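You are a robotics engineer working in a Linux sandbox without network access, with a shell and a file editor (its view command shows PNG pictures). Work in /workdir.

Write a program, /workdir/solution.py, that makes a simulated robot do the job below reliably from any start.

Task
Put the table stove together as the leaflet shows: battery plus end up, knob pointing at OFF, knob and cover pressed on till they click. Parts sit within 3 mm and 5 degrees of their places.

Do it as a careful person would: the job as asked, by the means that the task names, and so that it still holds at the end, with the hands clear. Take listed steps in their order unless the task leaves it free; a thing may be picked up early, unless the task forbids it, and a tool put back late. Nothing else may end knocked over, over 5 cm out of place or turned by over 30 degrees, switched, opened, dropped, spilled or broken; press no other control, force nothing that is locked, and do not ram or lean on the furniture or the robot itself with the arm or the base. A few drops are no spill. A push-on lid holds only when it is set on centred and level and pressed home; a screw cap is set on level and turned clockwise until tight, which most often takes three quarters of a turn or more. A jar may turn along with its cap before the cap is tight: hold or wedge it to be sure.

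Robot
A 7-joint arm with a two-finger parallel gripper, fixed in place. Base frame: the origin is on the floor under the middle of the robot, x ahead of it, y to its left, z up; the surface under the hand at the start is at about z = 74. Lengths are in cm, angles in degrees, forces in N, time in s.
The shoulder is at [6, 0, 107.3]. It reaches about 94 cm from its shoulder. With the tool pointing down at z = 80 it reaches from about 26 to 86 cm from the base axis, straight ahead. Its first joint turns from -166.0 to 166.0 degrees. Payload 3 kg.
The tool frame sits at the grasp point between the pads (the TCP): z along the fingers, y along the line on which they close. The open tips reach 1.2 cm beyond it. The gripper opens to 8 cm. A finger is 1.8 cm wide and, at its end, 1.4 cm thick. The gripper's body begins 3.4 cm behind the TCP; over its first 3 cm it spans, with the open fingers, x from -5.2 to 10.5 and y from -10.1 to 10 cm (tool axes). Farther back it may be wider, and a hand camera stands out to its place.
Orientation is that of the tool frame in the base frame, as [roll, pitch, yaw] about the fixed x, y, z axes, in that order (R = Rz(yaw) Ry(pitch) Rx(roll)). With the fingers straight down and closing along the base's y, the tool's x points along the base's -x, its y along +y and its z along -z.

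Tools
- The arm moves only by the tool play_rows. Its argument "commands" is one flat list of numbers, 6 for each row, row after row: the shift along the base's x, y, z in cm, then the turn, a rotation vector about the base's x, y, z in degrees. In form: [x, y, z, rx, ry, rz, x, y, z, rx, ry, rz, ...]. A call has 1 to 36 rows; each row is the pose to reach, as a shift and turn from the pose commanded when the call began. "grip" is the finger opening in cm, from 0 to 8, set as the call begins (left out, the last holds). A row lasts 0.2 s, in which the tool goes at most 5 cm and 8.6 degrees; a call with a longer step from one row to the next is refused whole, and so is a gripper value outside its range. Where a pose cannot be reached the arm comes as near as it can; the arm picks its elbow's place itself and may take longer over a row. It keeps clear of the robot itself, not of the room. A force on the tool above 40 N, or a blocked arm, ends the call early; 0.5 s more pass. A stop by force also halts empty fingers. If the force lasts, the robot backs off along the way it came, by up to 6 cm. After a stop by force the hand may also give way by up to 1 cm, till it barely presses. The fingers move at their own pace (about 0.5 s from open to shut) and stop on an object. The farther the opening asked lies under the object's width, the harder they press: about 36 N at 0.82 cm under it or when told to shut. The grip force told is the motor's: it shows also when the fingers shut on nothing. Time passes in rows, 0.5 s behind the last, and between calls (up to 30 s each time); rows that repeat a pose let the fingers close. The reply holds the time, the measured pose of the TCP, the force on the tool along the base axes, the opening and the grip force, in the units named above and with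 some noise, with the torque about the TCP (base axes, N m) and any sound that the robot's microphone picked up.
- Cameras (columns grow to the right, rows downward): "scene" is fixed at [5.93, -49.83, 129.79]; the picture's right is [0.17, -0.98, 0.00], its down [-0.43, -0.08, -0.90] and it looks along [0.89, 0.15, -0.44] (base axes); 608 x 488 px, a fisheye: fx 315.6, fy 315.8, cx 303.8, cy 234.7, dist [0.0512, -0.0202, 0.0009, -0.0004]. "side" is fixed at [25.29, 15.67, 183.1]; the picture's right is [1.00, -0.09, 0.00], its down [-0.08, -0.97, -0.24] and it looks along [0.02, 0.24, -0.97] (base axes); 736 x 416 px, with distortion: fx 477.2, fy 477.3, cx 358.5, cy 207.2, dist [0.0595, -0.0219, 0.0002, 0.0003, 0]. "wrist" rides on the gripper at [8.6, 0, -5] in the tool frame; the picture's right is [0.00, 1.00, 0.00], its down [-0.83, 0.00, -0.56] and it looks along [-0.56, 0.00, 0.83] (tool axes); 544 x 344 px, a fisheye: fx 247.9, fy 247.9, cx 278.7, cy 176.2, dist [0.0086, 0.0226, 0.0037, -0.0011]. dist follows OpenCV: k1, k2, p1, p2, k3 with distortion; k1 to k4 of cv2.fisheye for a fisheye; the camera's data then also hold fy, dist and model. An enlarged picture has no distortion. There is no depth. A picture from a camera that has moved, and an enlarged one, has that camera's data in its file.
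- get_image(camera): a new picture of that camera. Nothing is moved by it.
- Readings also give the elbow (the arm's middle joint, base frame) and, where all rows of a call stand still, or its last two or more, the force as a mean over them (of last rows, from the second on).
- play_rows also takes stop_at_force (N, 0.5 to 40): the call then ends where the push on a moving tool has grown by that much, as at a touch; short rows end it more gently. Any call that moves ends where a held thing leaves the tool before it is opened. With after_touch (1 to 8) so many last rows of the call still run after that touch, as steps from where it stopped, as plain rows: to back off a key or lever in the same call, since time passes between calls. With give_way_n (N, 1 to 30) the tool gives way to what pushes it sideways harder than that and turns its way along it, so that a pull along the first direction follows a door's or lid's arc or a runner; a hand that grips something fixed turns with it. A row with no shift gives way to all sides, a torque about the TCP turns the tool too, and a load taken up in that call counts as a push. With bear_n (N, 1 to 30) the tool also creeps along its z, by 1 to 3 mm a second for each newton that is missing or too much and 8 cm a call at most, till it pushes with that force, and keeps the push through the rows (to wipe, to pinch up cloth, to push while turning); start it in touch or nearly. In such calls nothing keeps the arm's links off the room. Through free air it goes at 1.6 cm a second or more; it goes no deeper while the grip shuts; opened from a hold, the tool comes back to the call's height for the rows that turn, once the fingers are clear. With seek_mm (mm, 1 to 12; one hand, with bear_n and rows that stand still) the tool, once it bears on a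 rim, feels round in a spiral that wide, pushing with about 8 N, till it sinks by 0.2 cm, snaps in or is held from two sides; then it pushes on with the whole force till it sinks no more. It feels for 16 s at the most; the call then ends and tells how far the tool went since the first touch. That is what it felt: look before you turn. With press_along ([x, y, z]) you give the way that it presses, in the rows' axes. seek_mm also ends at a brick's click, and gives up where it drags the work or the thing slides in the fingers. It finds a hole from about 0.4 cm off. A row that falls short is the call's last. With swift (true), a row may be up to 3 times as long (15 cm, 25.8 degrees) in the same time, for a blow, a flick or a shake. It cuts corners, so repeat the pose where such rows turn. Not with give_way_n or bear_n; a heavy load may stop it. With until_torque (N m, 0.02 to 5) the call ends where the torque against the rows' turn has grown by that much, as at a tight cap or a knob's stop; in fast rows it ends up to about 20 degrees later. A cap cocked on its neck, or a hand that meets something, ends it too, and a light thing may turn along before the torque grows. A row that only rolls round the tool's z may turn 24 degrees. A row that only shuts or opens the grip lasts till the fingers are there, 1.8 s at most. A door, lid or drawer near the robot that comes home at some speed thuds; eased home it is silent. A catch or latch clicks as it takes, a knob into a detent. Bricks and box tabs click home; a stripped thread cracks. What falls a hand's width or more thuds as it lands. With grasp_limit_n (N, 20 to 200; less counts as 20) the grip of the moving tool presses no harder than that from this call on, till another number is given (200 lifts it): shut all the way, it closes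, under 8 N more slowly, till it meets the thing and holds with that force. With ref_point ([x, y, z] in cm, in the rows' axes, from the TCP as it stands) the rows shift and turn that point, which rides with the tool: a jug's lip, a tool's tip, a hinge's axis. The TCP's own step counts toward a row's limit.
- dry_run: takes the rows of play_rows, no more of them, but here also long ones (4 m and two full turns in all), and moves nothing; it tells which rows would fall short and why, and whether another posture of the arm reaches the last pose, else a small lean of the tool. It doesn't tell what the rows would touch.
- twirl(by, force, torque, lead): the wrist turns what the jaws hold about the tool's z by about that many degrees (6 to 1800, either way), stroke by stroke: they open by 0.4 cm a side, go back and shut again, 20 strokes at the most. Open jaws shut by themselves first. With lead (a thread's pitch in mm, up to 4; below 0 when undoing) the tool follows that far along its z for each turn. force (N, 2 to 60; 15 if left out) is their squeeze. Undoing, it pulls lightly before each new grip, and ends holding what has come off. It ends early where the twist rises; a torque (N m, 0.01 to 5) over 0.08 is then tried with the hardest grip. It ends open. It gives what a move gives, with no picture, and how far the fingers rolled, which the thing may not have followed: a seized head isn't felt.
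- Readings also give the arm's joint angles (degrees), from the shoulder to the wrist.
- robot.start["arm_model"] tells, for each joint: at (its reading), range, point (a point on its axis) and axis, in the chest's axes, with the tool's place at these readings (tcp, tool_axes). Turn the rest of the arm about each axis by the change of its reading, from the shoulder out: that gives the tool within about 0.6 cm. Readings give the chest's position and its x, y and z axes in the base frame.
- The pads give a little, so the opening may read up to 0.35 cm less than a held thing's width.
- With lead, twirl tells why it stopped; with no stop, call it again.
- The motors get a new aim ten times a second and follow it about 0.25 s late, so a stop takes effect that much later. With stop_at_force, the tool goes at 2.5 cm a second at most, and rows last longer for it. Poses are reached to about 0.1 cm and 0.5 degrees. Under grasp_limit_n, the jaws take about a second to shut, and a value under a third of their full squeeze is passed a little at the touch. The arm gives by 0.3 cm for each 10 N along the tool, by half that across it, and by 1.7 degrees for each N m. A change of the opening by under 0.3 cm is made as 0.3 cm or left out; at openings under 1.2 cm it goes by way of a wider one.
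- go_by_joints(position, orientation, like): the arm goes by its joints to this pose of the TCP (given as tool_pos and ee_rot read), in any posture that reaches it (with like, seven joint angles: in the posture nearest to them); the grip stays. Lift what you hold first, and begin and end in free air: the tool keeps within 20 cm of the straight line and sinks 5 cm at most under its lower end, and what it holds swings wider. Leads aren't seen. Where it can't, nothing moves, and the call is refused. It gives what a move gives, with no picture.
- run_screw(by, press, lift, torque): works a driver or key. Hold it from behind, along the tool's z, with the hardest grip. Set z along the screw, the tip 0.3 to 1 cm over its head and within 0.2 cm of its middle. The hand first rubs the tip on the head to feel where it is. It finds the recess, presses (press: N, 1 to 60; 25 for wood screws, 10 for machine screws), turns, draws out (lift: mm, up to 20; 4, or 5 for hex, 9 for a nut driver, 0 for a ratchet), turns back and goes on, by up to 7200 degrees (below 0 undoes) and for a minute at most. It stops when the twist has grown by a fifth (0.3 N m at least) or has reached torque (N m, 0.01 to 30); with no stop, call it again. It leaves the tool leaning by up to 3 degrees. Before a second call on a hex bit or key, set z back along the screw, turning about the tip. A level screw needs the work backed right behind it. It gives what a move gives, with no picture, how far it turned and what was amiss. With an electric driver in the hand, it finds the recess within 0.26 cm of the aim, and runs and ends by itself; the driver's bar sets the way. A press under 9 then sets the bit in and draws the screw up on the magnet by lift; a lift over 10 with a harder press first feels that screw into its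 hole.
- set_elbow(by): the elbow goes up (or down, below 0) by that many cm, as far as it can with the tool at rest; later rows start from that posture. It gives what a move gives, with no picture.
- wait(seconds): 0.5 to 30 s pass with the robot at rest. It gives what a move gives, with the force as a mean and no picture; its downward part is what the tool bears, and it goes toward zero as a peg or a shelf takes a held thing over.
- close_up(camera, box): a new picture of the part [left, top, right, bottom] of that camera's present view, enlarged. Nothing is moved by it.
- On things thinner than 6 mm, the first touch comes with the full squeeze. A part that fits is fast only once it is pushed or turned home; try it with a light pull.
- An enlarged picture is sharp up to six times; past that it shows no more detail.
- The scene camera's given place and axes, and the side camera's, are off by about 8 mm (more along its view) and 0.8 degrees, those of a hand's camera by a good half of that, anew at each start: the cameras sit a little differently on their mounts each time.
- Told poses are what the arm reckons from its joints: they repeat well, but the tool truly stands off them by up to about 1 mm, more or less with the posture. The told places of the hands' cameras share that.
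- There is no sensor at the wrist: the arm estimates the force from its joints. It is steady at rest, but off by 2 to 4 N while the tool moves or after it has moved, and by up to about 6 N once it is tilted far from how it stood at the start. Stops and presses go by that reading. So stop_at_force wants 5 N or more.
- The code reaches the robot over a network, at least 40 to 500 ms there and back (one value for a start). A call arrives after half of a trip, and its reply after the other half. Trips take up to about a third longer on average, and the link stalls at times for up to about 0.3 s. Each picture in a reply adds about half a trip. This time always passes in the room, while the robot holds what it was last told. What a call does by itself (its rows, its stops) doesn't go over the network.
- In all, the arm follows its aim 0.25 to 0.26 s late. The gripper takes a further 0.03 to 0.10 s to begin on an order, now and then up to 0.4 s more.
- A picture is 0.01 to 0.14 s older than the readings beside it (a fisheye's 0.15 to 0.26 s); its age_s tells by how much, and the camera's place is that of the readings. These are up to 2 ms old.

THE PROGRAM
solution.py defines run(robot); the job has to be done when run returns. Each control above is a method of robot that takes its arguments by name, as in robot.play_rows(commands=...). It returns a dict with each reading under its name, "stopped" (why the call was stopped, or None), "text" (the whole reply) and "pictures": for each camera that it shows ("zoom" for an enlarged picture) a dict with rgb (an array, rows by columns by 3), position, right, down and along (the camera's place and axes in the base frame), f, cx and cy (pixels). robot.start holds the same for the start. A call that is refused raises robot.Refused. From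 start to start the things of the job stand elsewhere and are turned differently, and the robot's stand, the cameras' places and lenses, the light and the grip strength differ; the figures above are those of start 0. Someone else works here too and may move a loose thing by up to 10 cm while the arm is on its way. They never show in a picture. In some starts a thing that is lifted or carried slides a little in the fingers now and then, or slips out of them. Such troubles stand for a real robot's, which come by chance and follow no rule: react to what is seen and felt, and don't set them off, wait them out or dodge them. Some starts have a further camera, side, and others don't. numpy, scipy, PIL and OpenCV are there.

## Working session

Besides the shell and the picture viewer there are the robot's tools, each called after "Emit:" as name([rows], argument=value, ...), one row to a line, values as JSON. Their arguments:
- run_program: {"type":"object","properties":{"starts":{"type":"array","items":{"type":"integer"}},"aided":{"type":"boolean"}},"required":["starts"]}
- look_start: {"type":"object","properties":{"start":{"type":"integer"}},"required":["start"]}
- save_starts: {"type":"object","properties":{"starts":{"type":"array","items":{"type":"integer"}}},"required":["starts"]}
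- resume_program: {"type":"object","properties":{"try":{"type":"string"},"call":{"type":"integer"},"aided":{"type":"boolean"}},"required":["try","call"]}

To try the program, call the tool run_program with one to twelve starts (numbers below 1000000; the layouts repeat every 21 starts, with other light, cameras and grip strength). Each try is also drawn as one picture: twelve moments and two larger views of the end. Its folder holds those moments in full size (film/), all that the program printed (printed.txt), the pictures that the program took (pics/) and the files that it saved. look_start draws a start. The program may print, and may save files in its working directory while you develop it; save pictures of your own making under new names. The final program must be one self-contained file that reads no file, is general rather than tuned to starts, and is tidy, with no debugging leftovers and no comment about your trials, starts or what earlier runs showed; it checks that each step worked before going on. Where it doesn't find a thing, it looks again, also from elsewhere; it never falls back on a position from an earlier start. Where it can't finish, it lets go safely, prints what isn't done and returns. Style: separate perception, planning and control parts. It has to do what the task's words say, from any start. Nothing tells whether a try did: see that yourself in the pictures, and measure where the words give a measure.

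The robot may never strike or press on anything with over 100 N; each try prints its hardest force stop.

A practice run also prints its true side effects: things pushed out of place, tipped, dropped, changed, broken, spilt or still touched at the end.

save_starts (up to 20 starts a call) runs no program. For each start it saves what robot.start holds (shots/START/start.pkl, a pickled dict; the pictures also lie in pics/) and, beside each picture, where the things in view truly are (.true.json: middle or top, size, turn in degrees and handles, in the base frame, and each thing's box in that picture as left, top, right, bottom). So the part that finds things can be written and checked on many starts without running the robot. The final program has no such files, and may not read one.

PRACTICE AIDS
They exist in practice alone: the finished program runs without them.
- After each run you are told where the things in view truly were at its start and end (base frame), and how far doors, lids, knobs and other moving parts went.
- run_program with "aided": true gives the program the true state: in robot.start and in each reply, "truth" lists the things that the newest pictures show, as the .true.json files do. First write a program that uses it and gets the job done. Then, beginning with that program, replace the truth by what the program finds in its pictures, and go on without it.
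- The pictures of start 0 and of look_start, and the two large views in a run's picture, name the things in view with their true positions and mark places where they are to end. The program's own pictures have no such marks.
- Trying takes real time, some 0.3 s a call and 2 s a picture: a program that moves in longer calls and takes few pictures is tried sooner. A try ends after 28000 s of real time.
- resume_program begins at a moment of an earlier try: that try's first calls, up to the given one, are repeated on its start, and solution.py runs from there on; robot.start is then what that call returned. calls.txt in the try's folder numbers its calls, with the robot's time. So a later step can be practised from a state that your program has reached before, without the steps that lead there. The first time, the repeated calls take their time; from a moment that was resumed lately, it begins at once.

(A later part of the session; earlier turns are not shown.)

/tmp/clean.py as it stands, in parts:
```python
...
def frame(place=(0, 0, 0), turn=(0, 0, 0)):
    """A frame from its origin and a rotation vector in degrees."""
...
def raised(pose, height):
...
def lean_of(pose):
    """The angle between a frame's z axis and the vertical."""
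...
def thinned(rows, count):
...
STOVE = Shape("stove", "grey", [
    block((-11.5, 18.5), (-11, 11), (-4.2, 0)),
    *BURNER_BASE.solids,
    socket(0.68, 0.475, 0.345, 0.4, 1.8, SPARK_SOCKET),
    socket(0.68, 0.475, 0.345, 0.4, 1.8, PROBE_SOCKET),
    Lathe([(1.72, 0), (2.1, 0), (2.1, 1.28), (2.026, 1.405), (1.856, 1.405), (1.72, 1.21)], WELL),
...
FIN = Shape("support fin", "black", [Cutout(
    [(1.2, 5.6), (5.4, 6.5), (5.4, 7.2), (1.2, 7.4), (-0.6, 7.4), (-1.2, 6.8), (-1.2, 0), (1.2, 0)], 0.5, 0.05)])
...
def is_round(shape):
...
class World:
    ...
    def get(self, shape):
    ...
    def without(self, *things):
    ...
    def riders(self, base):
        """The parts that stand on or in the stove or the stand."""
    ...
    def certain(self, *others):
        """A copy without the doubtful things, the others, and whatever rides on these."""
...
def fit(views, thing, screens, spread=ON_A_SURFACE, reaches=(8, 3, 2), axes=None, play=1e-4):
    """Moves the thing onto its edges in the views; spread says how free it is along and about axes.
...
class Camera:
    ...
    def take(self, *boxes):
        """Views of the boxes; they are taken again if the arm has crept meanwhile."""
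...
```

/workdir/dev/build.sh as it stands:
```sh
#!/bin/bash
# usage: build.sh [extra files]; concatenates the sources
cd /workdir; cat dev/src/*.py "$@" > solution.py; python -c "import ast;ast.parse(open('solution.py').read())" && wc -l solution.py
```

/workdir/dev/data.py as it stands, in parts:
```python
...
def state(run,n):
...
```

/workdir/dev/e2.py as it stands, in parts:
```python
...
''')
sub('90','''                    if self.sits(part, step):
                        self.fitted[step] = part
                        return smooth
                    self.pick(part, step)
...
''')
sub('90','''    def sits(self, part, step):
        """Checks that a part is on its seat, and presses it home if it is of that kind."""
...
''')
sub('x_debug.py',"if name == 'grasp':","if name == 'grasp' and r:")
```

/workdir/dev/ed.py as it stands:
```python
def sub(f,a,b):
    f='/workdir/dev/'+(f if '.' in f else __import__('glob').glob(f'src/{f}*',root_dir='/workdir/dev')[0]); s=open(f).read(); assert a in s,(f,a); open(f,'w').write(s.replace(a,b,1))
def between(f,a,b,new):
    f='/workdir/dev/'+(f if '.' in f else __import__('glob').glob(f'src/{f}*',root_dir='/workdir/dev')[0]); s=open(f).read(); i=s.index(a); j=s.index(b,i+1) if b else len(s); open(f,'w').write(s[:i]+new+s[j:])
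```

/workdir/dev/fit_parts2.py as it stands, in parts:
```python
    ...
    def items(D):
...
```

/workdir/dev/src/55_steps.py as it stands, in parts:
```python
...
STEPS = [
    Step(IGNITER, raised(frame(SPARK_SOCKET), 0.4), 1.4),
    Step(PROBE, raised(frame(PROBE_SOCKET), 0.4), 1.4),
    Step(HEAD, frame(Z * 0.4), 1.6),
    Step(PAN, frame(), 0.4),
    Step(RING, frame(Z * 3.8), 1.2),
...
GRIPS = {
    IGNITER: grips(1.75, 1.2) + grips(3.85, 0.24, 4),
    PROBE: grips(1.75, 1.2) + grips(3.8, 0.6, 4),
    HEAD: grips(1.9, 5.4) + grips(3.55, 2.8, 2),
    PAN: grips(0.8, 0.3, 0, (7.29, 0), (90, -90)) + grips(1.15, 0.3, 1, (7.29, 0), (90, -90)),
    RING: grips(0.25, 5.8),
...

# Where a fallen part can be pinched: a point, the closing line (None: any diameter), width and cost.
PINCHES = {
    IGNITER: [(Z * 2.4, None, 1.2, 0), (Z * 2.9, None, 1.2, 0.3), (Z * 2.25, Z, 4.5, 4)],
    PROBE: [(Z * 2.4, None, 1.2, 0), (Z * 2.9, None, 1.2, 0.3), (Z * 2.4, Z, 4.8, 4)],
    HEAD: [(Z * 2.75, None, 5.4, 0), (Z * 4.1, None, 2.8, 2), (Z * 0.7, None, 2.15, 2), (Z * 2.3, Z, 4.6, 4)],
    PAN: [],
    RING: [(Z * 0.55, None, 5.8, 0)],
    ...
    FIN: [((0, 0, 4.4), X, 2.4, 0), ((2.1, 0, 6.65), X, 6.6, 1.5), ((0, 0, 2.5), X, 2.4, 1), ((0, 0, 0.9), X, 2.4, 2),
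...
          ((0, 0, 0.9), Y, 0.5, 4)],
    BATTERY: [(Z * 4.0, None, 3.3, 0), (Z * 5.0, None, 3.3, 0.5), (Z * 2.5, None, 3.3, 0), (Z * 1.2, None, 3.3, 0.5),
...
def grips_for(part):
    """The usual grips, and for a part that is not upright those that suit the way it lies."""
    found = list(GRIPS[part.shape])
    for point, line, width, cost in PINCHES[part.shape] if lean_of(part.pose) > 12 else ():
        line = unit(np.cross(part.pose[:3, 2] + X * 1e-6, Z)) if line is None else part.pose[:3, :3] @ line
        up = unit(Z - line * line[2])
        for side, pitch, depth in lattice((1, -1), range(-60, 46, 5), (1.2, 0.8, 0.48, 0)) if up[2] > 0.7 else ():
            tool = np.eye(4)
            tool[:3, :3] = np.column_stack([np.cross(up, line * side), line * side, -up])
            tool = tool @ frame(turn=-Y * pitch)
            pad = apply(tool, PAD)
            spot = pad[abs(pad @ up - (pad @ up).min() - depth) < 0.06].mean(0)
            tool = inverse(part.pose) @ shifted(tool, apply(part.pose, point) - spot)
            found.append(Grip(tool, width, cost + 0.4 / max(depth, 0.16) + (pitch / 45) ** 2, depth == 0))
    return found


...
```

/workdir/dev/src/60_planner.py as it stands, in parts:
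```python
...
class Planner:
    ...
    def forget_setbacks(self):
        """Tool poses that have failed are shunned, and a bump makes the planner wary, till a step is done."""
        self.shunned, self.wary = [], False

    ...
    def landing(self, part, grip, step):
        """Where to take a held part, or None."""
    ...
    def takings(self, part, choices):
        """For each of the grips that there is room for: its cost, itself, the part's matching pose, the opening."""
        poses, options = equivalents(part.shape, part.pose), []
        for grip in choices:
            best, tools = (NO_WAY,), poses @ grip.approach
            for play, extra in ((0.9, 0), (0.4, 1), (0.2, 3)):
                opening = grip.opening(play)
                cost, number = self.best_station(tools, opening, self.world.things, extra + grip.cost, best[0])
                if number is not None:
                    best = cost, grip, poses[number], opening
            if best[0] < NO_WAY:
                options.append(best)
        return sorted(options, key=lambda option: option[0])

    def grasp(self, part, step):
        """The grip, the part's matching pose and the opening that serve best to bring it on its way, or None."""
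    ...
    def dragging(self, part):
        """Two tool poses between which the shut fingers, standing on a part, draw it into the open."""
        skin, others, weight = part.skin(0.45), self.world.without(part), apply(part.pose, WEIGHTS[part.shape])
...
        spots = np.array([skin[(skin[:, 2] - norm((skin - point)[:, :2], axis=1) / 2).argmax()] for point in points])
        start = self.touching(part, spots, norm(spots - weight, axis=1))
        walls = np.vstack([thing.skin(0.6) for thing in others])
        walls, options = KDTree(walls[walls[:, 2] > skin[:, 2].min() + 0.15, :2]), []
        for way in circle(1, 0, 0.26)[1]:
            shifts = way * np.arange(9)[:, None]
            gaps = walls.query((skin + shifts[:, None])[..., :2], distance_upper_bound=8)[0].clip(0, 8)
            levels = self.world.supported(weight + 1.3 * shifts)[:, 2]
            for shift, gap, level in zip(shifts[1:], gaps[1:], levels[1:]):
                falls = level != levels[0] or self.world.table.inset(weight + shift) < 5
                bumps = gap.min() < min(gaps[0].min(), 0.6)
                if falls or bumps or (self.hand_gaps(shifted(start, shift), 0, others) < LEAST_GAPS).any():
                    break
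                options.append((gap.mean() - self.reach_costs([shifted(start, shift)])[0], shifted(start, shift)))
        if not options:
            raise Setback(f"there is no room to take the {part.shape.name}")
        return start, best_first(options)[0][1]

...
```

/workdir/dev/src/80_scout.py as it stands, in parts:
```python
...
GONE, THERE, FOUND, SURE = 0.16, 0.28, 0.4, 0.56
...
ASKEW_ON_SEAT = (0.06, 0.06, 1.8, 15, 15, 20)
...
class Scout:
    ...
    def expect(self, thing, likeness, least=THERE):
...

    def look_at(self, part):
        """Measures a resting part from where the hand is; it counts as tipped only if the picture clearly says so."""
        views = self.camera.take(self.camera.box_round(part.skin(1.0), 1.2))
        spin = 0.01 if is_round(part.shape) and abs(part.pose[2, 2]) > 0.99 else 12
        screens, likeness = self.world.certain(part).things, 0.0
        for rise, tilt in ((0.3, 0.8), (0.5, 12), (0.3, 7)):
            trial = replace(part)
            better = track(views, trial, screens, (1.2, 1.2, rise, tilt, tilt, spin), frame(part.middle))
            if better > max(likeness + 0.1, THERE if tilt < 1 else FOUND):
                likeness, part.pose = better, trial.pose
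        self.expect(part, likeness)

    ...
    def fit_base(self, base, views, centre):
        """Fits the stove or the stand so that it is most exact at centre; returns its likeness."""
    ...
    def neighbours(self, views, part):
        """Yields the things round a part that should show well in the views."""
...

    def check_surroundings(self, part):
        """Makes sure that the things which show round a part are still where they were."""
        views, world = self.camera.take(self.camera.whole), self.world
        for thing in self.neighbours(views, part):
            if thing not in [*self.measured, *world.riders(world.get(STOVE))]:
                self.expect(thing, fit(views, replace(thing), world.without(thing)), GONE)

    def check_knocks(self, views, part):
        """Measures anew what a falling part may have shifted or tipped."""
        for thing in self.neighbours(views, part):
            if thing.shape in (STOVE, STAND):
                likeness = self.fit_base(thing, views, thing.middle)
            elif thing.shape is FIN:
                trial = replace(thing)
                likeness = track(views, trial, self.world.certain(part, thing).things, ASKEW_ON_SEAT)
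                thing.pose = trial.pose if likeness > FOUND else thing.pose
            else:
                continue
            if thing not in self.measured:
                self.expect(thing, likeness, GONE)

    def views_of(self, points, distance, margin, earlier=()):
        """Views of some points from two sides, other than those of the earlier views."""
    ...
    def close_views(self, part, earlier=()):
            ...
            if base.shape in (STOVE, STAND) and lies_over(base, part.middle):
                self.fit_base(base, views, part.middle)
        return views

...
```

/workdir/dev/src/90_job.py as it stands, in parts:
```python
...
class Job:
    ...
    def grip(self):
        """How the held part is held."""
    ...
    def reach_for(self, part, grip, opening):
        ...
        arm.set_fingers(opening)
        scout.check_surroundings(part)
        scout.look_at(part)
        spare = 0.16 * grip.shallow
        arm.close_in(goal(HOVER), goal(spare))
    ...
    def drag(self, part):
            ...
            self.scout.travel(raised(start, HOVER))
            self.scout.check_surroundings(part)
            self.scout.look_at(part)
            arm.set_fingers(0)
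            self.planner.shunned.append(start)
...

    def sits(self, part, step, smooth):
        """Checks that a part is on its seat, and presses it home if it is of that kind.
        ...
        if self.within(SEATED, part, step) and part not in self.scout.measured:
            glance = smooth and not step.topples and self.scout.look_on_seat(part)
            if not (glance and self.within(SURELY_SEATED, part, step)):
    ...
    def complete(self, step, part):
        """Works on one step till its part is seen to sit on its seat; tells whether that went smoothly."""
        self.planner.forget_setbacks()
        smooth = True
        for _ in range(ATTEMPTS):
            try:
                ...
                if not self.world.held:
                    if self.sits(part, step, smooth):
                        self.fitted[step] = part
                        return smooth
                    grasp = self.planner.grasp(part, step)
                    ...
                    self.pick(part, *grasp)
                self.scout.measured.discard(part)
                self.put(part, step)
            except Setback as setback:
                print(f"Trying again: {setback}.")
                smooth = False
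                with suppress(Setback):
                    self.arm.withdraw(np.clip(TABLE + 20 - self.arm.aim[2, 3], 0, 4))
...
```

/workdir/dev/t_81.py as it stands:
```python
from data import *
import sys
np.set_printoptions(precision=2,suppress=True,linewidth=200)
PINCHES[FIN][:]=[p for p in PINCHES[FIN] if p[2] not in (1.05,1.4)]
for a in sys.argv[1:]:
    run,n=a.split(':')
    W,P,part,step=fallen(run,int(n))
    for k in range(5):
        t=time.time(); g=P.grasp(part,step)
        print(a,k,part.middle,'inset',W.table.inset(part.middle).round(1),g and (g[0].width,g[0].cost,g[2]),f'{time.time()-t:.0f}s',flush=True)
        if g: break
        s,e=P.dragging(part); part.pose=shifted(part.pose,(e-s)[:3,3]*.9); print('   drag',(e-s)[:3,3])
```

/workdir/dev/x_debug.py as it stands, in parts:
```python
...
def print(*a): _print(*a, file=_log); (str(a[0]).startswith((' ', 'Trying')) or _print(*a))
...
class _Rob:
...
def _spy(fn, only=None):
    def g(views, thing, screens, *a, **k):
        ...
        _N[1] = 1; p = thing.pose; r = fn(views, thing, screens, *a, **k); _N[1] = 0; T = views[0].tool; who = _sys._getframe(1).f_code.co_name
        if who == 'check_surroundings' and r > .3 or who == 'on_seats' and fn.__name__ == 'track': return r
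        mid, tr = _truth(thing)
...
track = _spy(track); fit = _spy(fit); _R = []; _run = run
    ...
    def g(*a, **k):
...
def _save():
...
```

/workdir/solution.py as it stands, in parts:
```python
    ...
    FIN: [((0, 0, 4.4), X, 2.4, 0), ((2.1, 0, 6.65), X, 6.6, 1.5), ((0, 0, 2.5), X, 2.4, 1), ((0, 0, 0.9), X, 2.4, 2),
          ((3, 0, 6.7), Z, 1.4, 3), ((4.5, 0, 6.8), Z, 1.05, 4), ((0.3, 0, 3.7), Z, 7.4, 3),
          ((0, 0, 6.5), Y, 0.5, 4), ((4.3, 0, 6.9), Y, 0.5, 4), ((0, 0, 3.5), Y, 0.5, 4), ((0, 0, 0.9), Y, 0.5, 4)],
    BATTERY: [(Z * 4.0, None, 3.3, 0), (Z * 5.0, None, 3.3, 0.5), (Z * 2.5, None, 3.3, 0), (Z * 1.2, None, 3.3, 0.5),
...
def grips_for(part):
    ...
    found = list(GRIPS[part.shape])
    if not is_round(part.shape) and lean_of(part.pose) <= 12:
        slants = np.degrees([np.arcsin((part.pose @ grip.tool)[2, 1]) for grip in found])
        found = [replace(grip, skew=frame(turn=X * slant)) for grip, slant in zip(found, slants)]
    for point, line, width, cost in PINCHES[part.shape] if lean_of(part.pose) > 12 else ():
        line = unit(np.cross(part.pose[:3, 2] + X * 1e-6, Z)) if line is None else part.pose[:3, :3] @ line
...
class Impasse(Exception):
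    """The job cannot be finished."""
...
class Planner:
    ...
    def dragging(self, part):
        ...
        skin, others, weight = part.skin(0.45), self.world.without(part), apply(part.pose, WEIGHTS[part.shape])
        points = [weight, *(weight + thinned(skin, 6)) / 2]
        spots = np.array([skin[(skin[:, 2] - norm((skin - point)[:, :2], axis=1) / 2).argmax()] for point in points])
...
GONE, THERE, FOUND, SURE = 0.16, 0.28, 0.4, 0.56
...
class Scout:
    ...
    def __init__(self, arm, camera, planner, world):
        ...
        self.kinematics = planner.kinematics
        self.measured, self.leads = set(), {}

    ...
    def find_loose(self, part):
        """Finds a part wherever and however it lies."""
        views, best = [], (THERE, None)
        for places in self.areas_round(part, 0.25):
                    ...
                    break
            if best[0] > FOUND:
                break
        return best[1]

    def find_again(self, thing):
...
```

```bash
cd /workdir/dev; python - <<'E'
from ed import *
sub('55','''((3, 0, 6.7), Z, 1.4, 3), ((4.5, 0, 6.8), Z, 1.05, 4), ((0.3, 0, 3.7), Z, 7.4, 3),
          ((0, 0, 6.5), Y, 0.5, 4), ((4.3, 0, 6.9), Y, 0.5, 4), ((0, 0, 3.5), Y, 0.5, 4), ((0, 0, 0.9), Y, 0.5, 4)],''',
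'''((0.3, 0, 3.7), Z, 7.4, 3), ((0, 0, 6.5), Y, 0.5, 4), ((4.3, 0, 6.9), Y, 0.5, 4), ((0, 0, 3.5), Y, 0.5, 4),
          ((0, 0, 0.9), Y, 0.5, 4)],''')
sub('60','points = [weight, *(weight + thinned(skin, 6)) / 2]','points = [weight, *(weight + share * (point - weight) for point in thinned(skin, 7) for share in (0.5, 0.9))]')
sub('55','''    if not is_round(part.shape) and lean_of(part.pose) <= 12:
        slants = np.degrees([np.arcsin((part.pose @ grip.tool)[2, 1]) for grip in found])
        found = [replace(grip, skew=frame(turn=X * slant)) for grip, slant in zip(found, slants)]
''','')
E
cat > t_lean.py <<'E'
from data import *
import sys
np.set_printoptions(precision=2,suppress=True,linewidth=200)
for a in sys.argv[1:]:
    run,n=a.split(':')
    W,P,s=state(run,int(n)); W.doubtful=[]
    for i,j in s['fitted'].items():
        step,part=STEPS[i],W.things[j]
        if step.shape is not FIN: continue
        seat=P.seat(step)
        for turn in ((0,6,0),(0,-6,0),(3,3,0),(-3,-3,0)):
            part.pose=raised(seat@frame(turn=turn),.1); t=time.time(); g=P.grasp(part,step)
            l=g and P.landing(part,g[0],step)
            print(a,i,turn,g and (g[0].width,g[0].cost,g[2],l.step is step),f'{time.time()-t:.0f}s',flush=True)
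        part.pose=seat
E
(python t_81.py 047_start81:464 047_start81:374 > /tmp/a.txt 2>&1 & python t_lean.py 046_start74:680 > /tmp/b.txt 2>&1; wait); cat /tmp/a.txt /tmp/b.txt; for f in ../runs/02[67]*; do echo $f; grep -h "Trying\|VERDICT\|Not fin" $f/trace.txt | cut -c1-120 | head -8; done
```

```text
047_start81:464 0 [40.33 33.91 74.24] inset 17.8 None 29s
   drag [-1.41 -1.41  0.  ]
047_start81:464 1 [39.06 32.64 74.24] inset 16.0 None 23s
   drag [0.71 0.71 0.  ]
047_start81:464 2 [39.69 33.28 74.24] inset 16.9 None 24s
   drag [-0.71 -0.71  0.  ]
047_start81:464 3 [39.06 32.64 74.24] inset 16.0 None 25s
   drag [0.71 0.71 0.  ]
047_start81:464 4 [39.69 33.28 74.24] inset 16.9 None 24s
   drag [-0.71 -0.71  0.  ]
047_start81:374 0 [42.22 34.21 75.27] inset 19.3 None 48s
   drag [-2.   -3.46  0.  ]
047_start81:374 1 [40.42 31.09 75.27] inset 15.8 None 49s
   drag [0.5  0.87 0.  ]
047_start81:374 2 [40.87 31.87 75.27] inset 16.7 None 46s
   drag [-0.71 -0.71  0.  ]
047_start81:374 3 [40.23 31.24 75.27] inset 15.8 None 40s
   drag [-0.71 -0.71  0.  ]
047_start81:374 4 [39.59 30.6  75.27] inset 14.9 None 41s
   drag [-0.71 -0.71  0.  ]
046_start74:680 7 (0, 6, 0) (0.5, 8.0, 2.3, True) 1s
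046_start74:680 7 (0, -6, 0) (6.6, 0.0, 8.0, True) 1s
046_start74:680 7 (3, 3, 0) (6.6, 0.4, 8.0, True) 1s
046_start74:680 7 (-3, -3, 0) (6.6, 0.0, 8.0, True) 1s
046_start74:680 8 (0, 6, 0) (0.5, 8.0, 2.3, True) 1s
046_start74:680 8 (0, -6, 0) (6.6, 0.0, 8.0, True) 1s
046_start74:680 8 (3, 3, 0) (6.6, 0.4, 8.0, True) 1s
046_start74:680 8 (-3, -3, 0) (6.6, 0.0, 8.0, True) 1s
046_start74:680 6 (0, 6, 0) (0.5, 8.0, 2.3, True) 1s
046_start74:680 6 (0, -6, 0) (6.6, 0.0, 8.0, True) 1s
046_start74:680 6 (3, 3, 0) (6.6, 0.4, 8.0, True) 1s
046_start74:680 6 (-3, -3, 0) (6.6, 0.0, 8.0, True) 1s
../runs/026_start18
../runs/027_start18grep: ../runs/026_start18/trace.txt: No such file or directory
grep: ../runs/027_start18/trace.txt: No such file or directory
```

```bash
cd /workdir/dev; python - <<'E'
from ed import *
sub('55','''((0.3, 0, 3.7), Z, 7.4, 3), ((0, 0, 6.5), Y, 0.5, 4), ((4.3, 0, 6.9), Y, 0.5, 4), ((0, 0, 3.5), Y, 0.5, 4),
          ((0, 0, 0.9), Y, 0.5, 4)],''','''((0.3, 0, 3.7), Z, 7.4, 3), ((3, 0, 6.7), Z, 1.4, RISKY), ((4.5, 0, 6.8), Z, 1.05, RISKY + 4),
          ((0, 0, 6.5), Y, 0.5, 4), ((4.3, 0, 6.9), Y, 0.5, 4), ((0, 0, 3.5), Y, 0.5, 4), ((0, 0, 0.9), Y, 0.5, 4)],''')
sub('55','''width and cost.
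PINCHES''','''width and cost.
# A pinch on a taper is risky, as the part may shoot out of it.
RISKY = 50
PINCHES''')
sub('55','''    found = list(GRIPS[part.shape])
''','''    found = list(GRIPS[part.shape])
    if not is_round(part.shape) and 2 < lean_of(part.pose) <= 12:
        slants = np.degrees([np.arcsin((part.pose @ grip.tool)[2, 1]) for grip in found])
        found += [replace(grip, skew=frame(turn=X * slant), cost=grip.cost + 5) for grip, slant in zip(found, slants)]
''')
sub('60','''        """Tool poses that have failed are shunned, and a bump makes the planner wary, till a step is done."""
        self.shunned, self.wary = [], False''','''        """Till a step is done, failed tool poses are shunned, a bump makes wary and many setbacks make daring."""
        self.shunned, self.wary, self.setbacks = [], False, 0''')
sub('60','''        for grip in choices:
            best, tools''','''        for grip in (grip for grip in choices if grip.cost < RISKY or self.setbacks > 4):
            best, tools''')
sub('90','''        self.planner.forget_setbacks()
        smooth = True
''','''        self.planner.forget_setbacks()
''')
sub('90','''                    if self.sits(part, step, smooth):
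                        self.fitted[step] = part
                        return smooth''','''                    if self.sits(part, step):
                        self.fitted[step] = part
                        return not self.planner.setbacks''')
sub('90','''                smooth = False
''','''                self.planner.setbacks += 1
''')
sub('90','def sits(self, part, step, smooth):','def sits(self, part, step):')
sub('90','glance = smooth and not step.topples and','glance = not self.planner.setbacks and not step.topples and')
sub('90','''                self.scout.measured.discard(part)
''','')
sub('90','''        scout.check_surroundings(part)
        scout.look_at(part)
''','''        scout.look_before_touching(part)
''')
sub('90','''            self.scout.check_surroundings(part)
            self.scout.look_at(part)
''','''            self.scout.look_before_touching(part)
''')
sub('90','''        self.scout.check_surroundings(part)
        arm.lower''','''        self.scout.look_before_touching(part)
        arm.lower''')
between('80','    def check_surroundings','    def check_knocks','''    def look_before_touching(self, part):
        """Makes sure that a part and the things round it are where they were; then none counts as measured."""
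        views, world = self.camera.take(self.camera.whole), self.world
        for thing in self.neighbours(views, part):
            if thing not in world.riders(world.get(STOVE)):
                self.miss_if_gone(thing, fit(views, replace(thing), world.without(thing)))
        if part is not world.held:
            self.look_at(part)
        self.measured.clear()

''')
sub('80','''    def look_at(self, part):''','''    def miss_if_gone(self, thing, likeness):
        if thing not in self.measured:
            self.expect(thing, likeness, GONE)

    def look_at(self, part):''')
between('80','''                likeness = self.fit_base(thing, views, thing.middle)''','    def views_of','''                self.miss_if_gone(thing, self.fit_base(thing, views, thing.middle))
            elif thing.shape is FIN:
                trial = replace(thing)
                likeness = track(views, trial, self.world.certain(part, thing).things, ASKEW_ON_SEAT)
                thing.pose = trial.pose if likeness > FOUND else thing.pose
                self.miss_if_gone(thing, likeness)

''')
sub('80','''                self.fit_base(base, views, part.middle)
        return views''','''                self.miss_if_gone(base, self.fit_base(base, views, part.middle))
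        return views''')
sub('x_debug.py',"who == 'check_surroundings'","who == 'look_before_touching'")
E
cd ../runs; cat 03[4-9]_*/trace.txt 04*/trace.txt | grep -E "L [0-9]+ fit_base " | python3 -c "
import sys,re,collections,numpy as np
D=collections.defaultdict(list)
for l in sys.stdin:
    m=re.search(r'L \d+ (\w+) ([a-z ]+) (-?\d\.\d+) \[(.*?)\] \[(.*?)\] err \[(.*?)\].* tilt (\d+) ([\d.]+)',l)
    if m: D[m[2],bool(np.linalg.norm(np.array(m[6].split(),float))<.4)].append(float(m[3]))
for k,v in sorted(D.items()): v=np.sort(v); print(k,len(v),v[:8] if k[1] else v[::-1][:14],np.median(v))
"
```

```text
('parts stand', False) 37 [0.17 0.15 0.09 0.06 0.06 0.06 0.06 0.05 0.05 0.05 0.05 0.05 0.05 0.05] 0.03
('parts stand', True) 145 [0.12 0.3  0.37 0.41 0.42 0.47 0.48 0.48] 0.77
('stove', False) 4 [0.22 0.04 0.02 0.01] 0.03
('stove', True) 2010 [0.25 0.25 0.26 0.27 0.27 0.28 0.28 0.31] 0.78
```

```bash
cd /workdir/dev; python - <<'E'
from ed import *
sub('80','self.measured, self.leads = set(), {}','self.measured, self.guessed, self.leads = set(), set(), {}')
sub('80','''        """Finds a part wherever and however it lies."""
        views, best = [], (THERE, None)''','''        """Finds a part wherever and however it lies; a weak match is taken for it only once."""
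        views, best = [], (FOUND if part in self.guessed else THERE, None)''')
sub('80','''            if best[0] > FOUND:
                break
        return best[1]''','''            if best[0] > FOUND:
                return best[1]
        self.guessed.add(part)
        return best[1]''')
sub('x_debug.py',"            _save()\n","            _save()\n            if _N[0] == 1350: _N[0] += 1; raise Impasse('call cap')\n")
E
cd ..; dev/build.sh dev/x_debug.py dev/x_opt.py; python -c "import ast;ast.parse(open('solution.py').read())"; awk 'length>120' dev/src/*.py; grep -n "check_surroundings\|smooth" dev/src/*.py; cd dev; python t_lean.py 046_start74:680 | head -4
```

```text
2555 solution.py
dev/src/90_job.py:180:        One look is enough only for a steady part that went in smoothly.
dev/src/90_job.py:199:        """Works on one step till its part is seen to sit on its seat; tells whether that went smoothly."""
dev/src/90_job.py:234:            smooth = self.complete(step, next(thing for thing in spare if thing.shape is step.shape))
dev/src/90_job.py:235:            if not smooth or step is STEPS[-1]:
046_start74:680 7 (0, 6, 0) (6.6, 5.0, 7.664904004590893, True) 2s
046_start74:680 7 (0, -6, 0) (6.6, 0.0, 8.0, True) 2s
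046_start74:680 7 (3, 3, 0) (6.6, 0.4, 8.0, True) 2s
046_start74:680 7 (-3, -3, 0) (6.6, 0.0, 8.0, True) 2s
Traceback (most recent call last):
  File "/workdir/dev/t_lean.py", line 14, in <module>
    print(a,i,turn,g and (g[0].width,g[0].cost,g[2],l.step is step),f'{time.time()-t:.0f}s',flush=True)
    ~~~~~^^^^^^^^^^^^^^^^^^^^^^^^^^^^^^^^^^^^^^^^^^^^^^^^^^^^^^^^^^^^^^^^^^^^^^^^^^^^^^^^^^^^^^^^^^^^^^
BrokenPipeError: [Errno 32] Broken pipe
Exception ignored on flushing sys.stdout:
BrokenPipeError: [Errno 32] Broken pipe
```

Emit:
run_program(starts=[78,81,77,84,85,86], aided=true)

```text
start 78: the program ran to its end; ended at 1316 s after 579 calls; force stops 0; side effects: none; picture: runs/048_start78/film.png
truly, at the start (base frame, cm): table stove middle [38.3, 38.3, 77.5], turned -45.0 degrees; igniter middle [57.1, 3.9, 76.2], turned -34.0 degrees; flame probe middle [58.4, 8.4, 76.4], turned 32.0 degrees; burner head middle [16.3, 74.3, 76.3], turned 164.0 degrees; flame ring middle [4.0, 59.9, 74.7], turned -106.0 degrees; centre cap middle [71.0, 9.0, 75.2], turned 55.0 degrees; drip pan middle [23.8, 59.4, 75.0], turned -51.0 degrees; support fin middle [59.3, 29.6, 78.7], turned 40.0 degrees; support fin middle [62.5, 25.7, 78.7], turned 40.0 degrees; support fin middle [65.7, 21.9, 78.7], turned 40.0 degrees; support fin middle [68.9, 18.0, 78.7], turned 40.0 degrees; battery middle [13.1, 42.8, 77.1], turned 149.0 degrees; battery cover middle [49.6, 12.0, 75.4], turned -132.0 degrees; stove knob middle [42.2, 14.7, 75.4], turned -14.0 degrees; leaflet middle [67.4, 51.0, 87.3], turned -55.0 degrees
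truly, at the end (base frame, cm): table stove middle [38.3, 38.3, 77.5], turned -45.0 degrees; igniter middle [36.0, 43.5, 81.6], turned 10.0 degrees; flame probe middle [38.4, 40.9, 81.8], turned 2.0 degrees; burner head middle [34.9, 40.0, 81.7], turned 104.0 degrees; flame ring middle [34.9, 39.9, 83.4], turned -136.0 degrees; centre cap middle [34.9, 40.0, 84.0], turned 56.0 degrees; drip pan middle [34.9, 39.9, 80.0], turned -109.0 degrees; support fin middle [42.4, 39.8, 82.7], turned 0.0 degrees; support fin middle [34.9, 47.4, 82.7], turned 90.0 degrees; support fin middle [27.3, 39.9, 82.7], turned 180.0 degrees; support fin middle [34.8, 32.3, 82.7], turned -90.0 degrees; battery middle [49.3, 33.6, 78.3], turned 134.0 degrees; battery cover middle [49.3, 33.5, 80.5], turned -42.0 degrees; stove knob middle [41.1, 25.3, 80.6], turned -45.0 degrees
The stove is put together.
VERDICT ok
real 1387s cpu 145s

start 81: the program ran to its end; ended at 1297 s after 692 calls; force stops 0; side effects: none; picture: runs/048_start81/film.png
truly, at the start (base frame, cm): table stove middle [27.7, 44.1, 77.5], turned 134.0 degrees; igniter middle [46.2, 50.5, 76.2], turned -178.0 degrees; flame probe middle [56.6, 8.7, 76.4], turned 96.0 degrees; burner head middle [5.8, 55.9, 76.3], turned -26.0 degrees; flame ring middle [0.6, 67.2, 74.7], turned -79.0 degrees; centre cap middle [39.0, 29.0, 75.2], turned 3.0 degrees; drip pan middle [18.6, 78.4, 75.0], turned -32.0 degrees; support fin middle [50.6, 36.4, 78.7], turned 46.0 degrees; support fin middle [54.2, 33.0, 78.7], turned 46.0 degrees; support fin middle [57.8, 29.5, 78.7], turned 46.0 degrees; support fin middle [61.4, 26.1, 78.7], turned 46.0 degrees; battery middle [-6.5, 62.4, 77.1], turned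 90.0 degrees; battery cover middle [43.3, 14.8, 75.4], turned -19.0 degrees; stove knob middle [37.1, 22.5, 75.4], turned -151.0 degrees; leaflet middle [52.4, 63.9, 87.3], turned -50.0 degrees
truly, at the end (base frame, cm): table stove middle [27.6, 44.1, 77.5], turned 135.0 degrees; igniter middle [29.9, 38.9, 81.6], turned -140.0 degrees; flame probe middle [27.4, 41.4, 81.8], turned -115.0 degrees; burner head middle [31.0, 42.5, 81.7], turned -69.0 degrees; flame ring middle [31.1, 42.5, 83.4], turned -78.0 degrees; centre cap middle [31.0, 42.6, 84.0], turned 89.0 degrees; drip pan middle [30.9, 42.6, 80.0], turned -108.0 degrees; support fin middle [23.4, 42.5, 82.7], turned 180.0 degrees; support fin middle [31.0, 35.0, 82.7], turned -90.0 degrees; support fin middle [38.4, 42.5, 82.7], turned 0.0 degrees; support fin middle [31.0, 50.0, 82.7], turned 91.0 degrees; battery middle [16.4, 48.8, 78.3], turned 62.0 degrees; battery cover middle [16.5, 48.8, 80.5], turned 41.0 degrees; stove knob middle [24.7, 57.0, 80.6], turned 135.0 degrees
The stove is put together.
VERDICT ok
real 1471s cpu 174s

start 77: the program ran to its end; ended at 1081 s after 573 calls; force stops 0; side effects: none; picture: runs/048_start77/film.png
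truly, at the start (base frame, cm): table stove middle [43.9, 41.7, 77.5], turned -43.0 degrees; igniter middle [68.7, 13.6, 77.2], turned 72.0 degrees; flame probe middle [56.5, 11.8, 76.4], turned 96.0 degrees; burner head middle [13.3, 80.2, 76.3], turned 123.0 degrees; flame ring middle [11.1, 59.3, 74.7], turned 142.0 degrees; centre cap middle [68.4, 36.7, 75.2], turned -30.0 degrees; drip pan middle [27.7, 69.5, 75.0], turned -155.0 degrees; support fin middle [64.2, 26.9, 78.7], turned 49.0 degrees; support fin middle [68.0, 23.6, 78.7], turned 49.0 degrees; support fin middle [71.8, 20.4, 78.7], turned 49.0 degrees; support fin middle [75.6, 17.1, 78.7], turned 49.0 degrees; battery middle [18.7, 46.8, 77.1], turned -14.0 degrees; battery cover middle [62.6, 6.8, 75.4], turned -77.0 degrees; stove knob middle [48.9, 13.8, 75.4], turned -144.0 degrees; parts stand middle [68.1, 20.0, 75.2], turned -41.0 degrees
truly, at the end (base frame, cm): table stove middle [43.9, 41.7, 77.5], turned -43.0 degrees; igniter middle [41.4, 46.7, 81.6], turned 88.0 degrees; flame probe middle [44.0, 44.4, 81.8], turned 68.0 degrees; burner head middle [40.5, 43.1, 81.7], turned 80.0 degrees; flame ring middle [40.5, 43.2, 83.4], turned 114.0 degrees; centre cap middle [40.5, 43.2, 84.0], turned 1.0 degrees; drip pan middle [40.5, 43.2, 80.0], turned 178.0 degrees; support fin middle [48.0, 43.4, 82.7], turned 2.0 degrees; support fin middle [40.2, 50.6, 82.7], turned 92.0 degrees; support fin middle [32.9, 42.9, 82.7], turned -178.0 degrees; support fin middle [40.7, 35.7, 82.7], turned -88.0 degrees; battery middle [55.2, 37.3, 78.3], turned -28.0 degrees; battery cover middle [55.2, 37.3, 80.5], turned -14.0 degrees; stove knob middle [47.2, 28.8, 80.6], turned -43.0 degrees
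The stove is put together.
VERDICT ok
real 1254s cpu 150s

start 84: the program ran to its end; ended at 1112 s after 544 calls; force stops 0; side effects: none; picture: runs/048_start84/film.png
truly, at the start (base frame, cm): table stove middle [31.5, 39.6, 77.5], turned -52.0 degrees; igniter middle [40.1, 20.7, 76.2], turned 52.0 degrees; flame probe middle [63.6, 33.1, 76.4], turned -123.0 degrees; burner head middle [5.0, 50.9, 76.3], turned 6.0 degrees; flame ring middle [4.3, 68.2, 74.7], turned 175.0 degrees; centre cap middle [51.3, 7.6, 75.2], turned -39.0 degrees; drip pan middle [18.7, 63.3, 75.0], turned -43.0 degrees; support fin middle [54.7, 29.9, 78.7], turned 45.0 degrees; support fin middle [58.3, 26.3, 78.7], turned 45.0 degrees; support fin middle [61.8, 22.8, 78.7], turned 45.0 degrees; support fin middle [65.4, 19.3, 78.7], turned 45.0 degrees; battery middle [15.5, 83.0, 77.1], turned -170.0 degrees; battery cover middle [45.3, 18.4, 75.4], turned 140.0 degrees; stove knob middle [40.2, 13.5, 75.4], turned -111.0 degrees; leaflet middle [63.8, 57.0, 87.3], turned -49.0 degrees
truly, at the end (base frame, cm): table stove middle [31.5, 39.6, 77.5], turned -52.0 degrees; igniter middle [29.9, 45.0, 81.6], turned 164.0 degrees; flame probe middle [32.0, 42.2, 81.8], turned -176.0 degrees; burner head middle [28.2, 41.6, 81.7], turned -62.0 degrees; flame ring middle [28.2, 41.5, 83.4], turned 139.0 degrees; centre cap middle [28.3, 41.6, 84.0], turned 14.0 degrees; drip pan middle [28.2, 41.6, 80.0], turned -111.0 degrees; support fin middle [35.7, 40.6, 82.7], turned -7.0 degrees; support fin middle [29.3, 49.1, 82.7], turned 83.0 degrees; support fin middle [20.9, 42.5, 82.7], turned 173.0 degrees; support fin middle [27.3, 34.2, 82.7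], turned -97.0 degrees; battery middle [41.9, 33.5, 78.3], turned -178.0 degrees; battery cover middle [41.9, 33.5, 80.5], turned 133.0 degrees; stove knob middle [32.7, 26.4, 80.6], turned -52.0 degrees
The stove is put together.
VERDICT ok
real 1260s cpu 144s

start 85: the program ran to its end; ended at 2089 s after 953 calls; force stops 0; side effects: none; picture: runs/048_start85/film.png
truly, at the start (base frame, cm): table stove middle [48.5, 54.1, 77.5], turned -46.0 degrees; igniter middle [70.2, 49.9, 76.2], turned 173.0 degrees; flame probe middle [73.6, 17.7, 76.4], turned 160.0 degrees; burner head middle [40.2, 37.6, 76.3], turned 137.0 degrees; flame ring middle [16.0, 85.2, 74.7], turned -103.0 degrees; centre cap middle [51.1, 28.5, 75.2], turned 14.0 degrees; drip pan middle [25.4, 73.8, 75.0], turned -126.0 degrees; support fin middle [68.3, 41.5, 78.7], turned 44.0 degrees; support fin middle [71.8, 37.9, 78.7], turned 44.0 degrees; support fin middle [75.2, 34.3, 78.7], turned 44.0 degrees; support fin middle [78.7, 30.7, 78.7], turned 44.0 degrees; battery middle [8.1, 65.5, 77.1], turned -64.0 degrees; battery cover middle [64.7, 13.3, 75.4], turned 84.0 degrees; stove knob middle [54.1, 23.3, 75.4], turned -61.0 degrees
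truly, at the end (base frame, cm): table stove middle [48.5, 54.1, 77.5], turned -46.0 degrees; igniter middle [46.3, 59.3, 81.6], turned 115.0 degrees; flame probe middle [48.7, 56.8, 81.8], turned 126.0 degrees; burner head middle [45.2, 55.6, 81.7], turned 136.0 degrees; flame ring middle [45.1, 55.6, 83.4], turned -124.0 degrees; centre cap middle [45.2, 55.7, 84.0], turned 28.0 degrees; drip pan middle [45.2, 55.7, 80.0], turned -172.0 degrees; support fin middle [52.7, 55.5, 82.7], turned -1.0 degrees; support fin middle [45.3, 63.2, 82.7], turned 89.0 degrees; support fin middle [37.6, 55.8, 82.7], turned 179.0 degrees; support fin middle [24.2, 75.1, 74.2], turned 0.0 degrees; battery middle [8.1, 65.5, 77.1], turned -64.0 degrees; battery cover middle [64.7, 13.3, 75.4], turned 84.0 degrees; stove knob middle [54.1, 23.3, 75.4], turned -61.0 degrees
Not finished: the support fin could not be fitted. Not fitted: support fin, battery, battery cover, knob.
VERDICT ['support fin 10.61 0', 'battery 53.98 0', 'battery cover 36.59 0', 'knob 18.77 15']
real 2087s cpu 457s

start 86: the program ran to its end; ended at 1486 s after 670 calls; force stops 0; side effects: none; picture: runs/048_start86/film.png
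truly, at the start (base frame, cm): table stove middle [38.0, 38.0, 77.5], turned -45.0 degrees; igniter middle [48.2, 12.6, 76.2], turned -118.0 degrees; flame probe middle [55.0, 44.0, 76.4], turned -125.0 degrees; burner head middle [14.8, 47.8, 76.3], turned 19.0 degrees; flame ring middle [3.9, 54.4, 74.7], turned 163.0 degrees; centre cap middle [73.7, 13.4, 75.2], turned 55.0 degrees; drip pan middle [24.7, 59.2, 75.0], turned -45.0 degrees; support fin middle [57.4, 26.9, 78.7], turned 44.0 degrees; support fin middle [60.9, 23.3, 78.7], turned 44.0 degrees; support fin middle [64.3, 19.8, 78.7], turned 44.0 degrees; support fin middle [67.8, 16.2, 78.7], turned 44.0 degrees; battery middle [22.0, 73.9, 77.1], turned -98.0 degrees; battery cover middle [54.7, 8.7, 75.4], turned -141.0 degrees; stove knob middle [43.5, 16.1, 75.4], turned -2.0 degrees
truly, at the end (base frame, cm): table stove middle [38.0, 38.0, 77.5], turned -45.0 degrees; igniter middle [35.7, 43.2, 81.6], turned -43.0 degrees; flame probe middle [38.2, 40.7, 81.8], turned -170.0 degrees; burner head middle [34.6, 39.6, 81.7], turned -41.0 degrees; flame ring middle [34.6, 39.6, 83.4], turned 129.0 degrees; centre cap middle [34.7, 39.6, 84.0], turned -4.0 degrees; drip pan middle [34.6, 39.6, 80.0], turned -107.0 degrees; support fin middle [42.2, 39.6, 82.7], turned 0.0 degrees; support fin middle [34.7, 47.0, 82.7], turned 90.0 degrees; support fin middle [27.1, 39.6, 82.7], turned 180.0 degrees; support fin middle [34.6, 32.1, 82.7], turned -90.0 degrees; battery middle [49.2, 33.3, 78.3], turned -112.0 degrees; battery cover middle [49.1, 33.3, 80.5], turned -80.0 degrees; stove knob middle [40.9, 25.1, 80.6], turned -45.0 degrees
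The stove is put together.
VERDICT ok
real 1513s cpu 189s
```

```bash
cd /workdir/dev; ./sm.sh 048 | cut -c1-1700; cat tr.sh
```

```text
== 048_start77: 267 fin SLIP; 275 parts stand gone; G290 fin w6.6 p0; G337 fin w6.6 p0; G376 fin w6.6 p0; G415 fin w6.6 p-0; G453 battery w3.3 p-0; 
 VERDICT ok;
== 048_start78: 
 VERDICT ok;
== 048_start81: 553 arm stuck (it fell short); *; G598 fin w6.6 p-4; G645 fin w6.6 p0; 
 VERDICT ok;
== 048_start84: 
 VERDICT ok;
== 048_start85: 193 ring SLIP; F203 0.87 0°; 204 no clear way; F213 0.87 0°; F220 0.80 0°; G218 ring w5.8 p20; G258 cap w2.4 p0; 424 fin SLIP; G432 fin w6.6 p-0; *; F464 0.82 90°; F471 0.89 90°; G469 fin w2.4 p-5; F503 0.98 90°; F518 0.95 90°; G510 fin w2.4 p0; F549 0.98 90°; F560 0.95 90°; G558 fin w2.4 p0; F592 0.96 90°; F598 0.96 90°; G596 fin w2.4 p-0; F629 0.96 90°; F635 0.96 90°; G633 fin w2.4 p-0; 653 fin SLIP; F662 0.96 90°; F670 0.95 90°; G668 fin w2.4 p0; F704 0.95 90°; F714 0.95 90°; G712 fin w2.4 p0; F750 0.98 90°; F764 0.96 90°; G760 fin w2.4 p0; F801 0.98 90°; F810 0.95 90°; G808 fin w2.4 p-0; 826 fin SLIP; F835 0.98 90°; F845 0.95 90°; G843 fin w2.4 p0; F876 0.98 90°; F884 0.96 90°; G882 fin w2.4 p-0; F917 0.96 90°; F923 0.95 90°; G921 fin w2.4 p0; 
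 Not finished: the support fin could not be fitted. Not fitted: support fin, battery, battery cover, knob.; 
 VERDICT ['support fin 10.61 0', 'battery 53.98 0', 'battery cover 36.59 0', 'knob 18.77 15'];
== 048_start86: F49 0.41 0°; F59 0.62 0°; 174 drip pan SLIP; F183 0.90 0°; F190 0.91 0°; G188 pan w0.3 p10; G230 ring w5.8 p-0; 318 fin SLIP; 327 parts stand gone; G341 fin w6.6 p-1; 356 fin SLIP; 363 parts stand gone; G382 fin w6.6 p-0; G425 fin w6.6 p-0; G462 fin w6.6 p0; G503 fin w6.6 p-10; G543 battery w3.3 p-0; 
 VERDICT ok;
#!/bin/bash
# tr.sh run from to
awk -v a=$2 -v b=$3 '{if($1==">"||$1=="L"||$1=="F")n=$2} n>=a&&n<=b' /workdir/runs/$1/trace.txt | sed "s/'stop_at_force'/sf/; s/'stopped': //; s/support //; s/  */ /g; s/\[ /[/g; s/ \]/]/g" | cut -c1-${4:-170}
```

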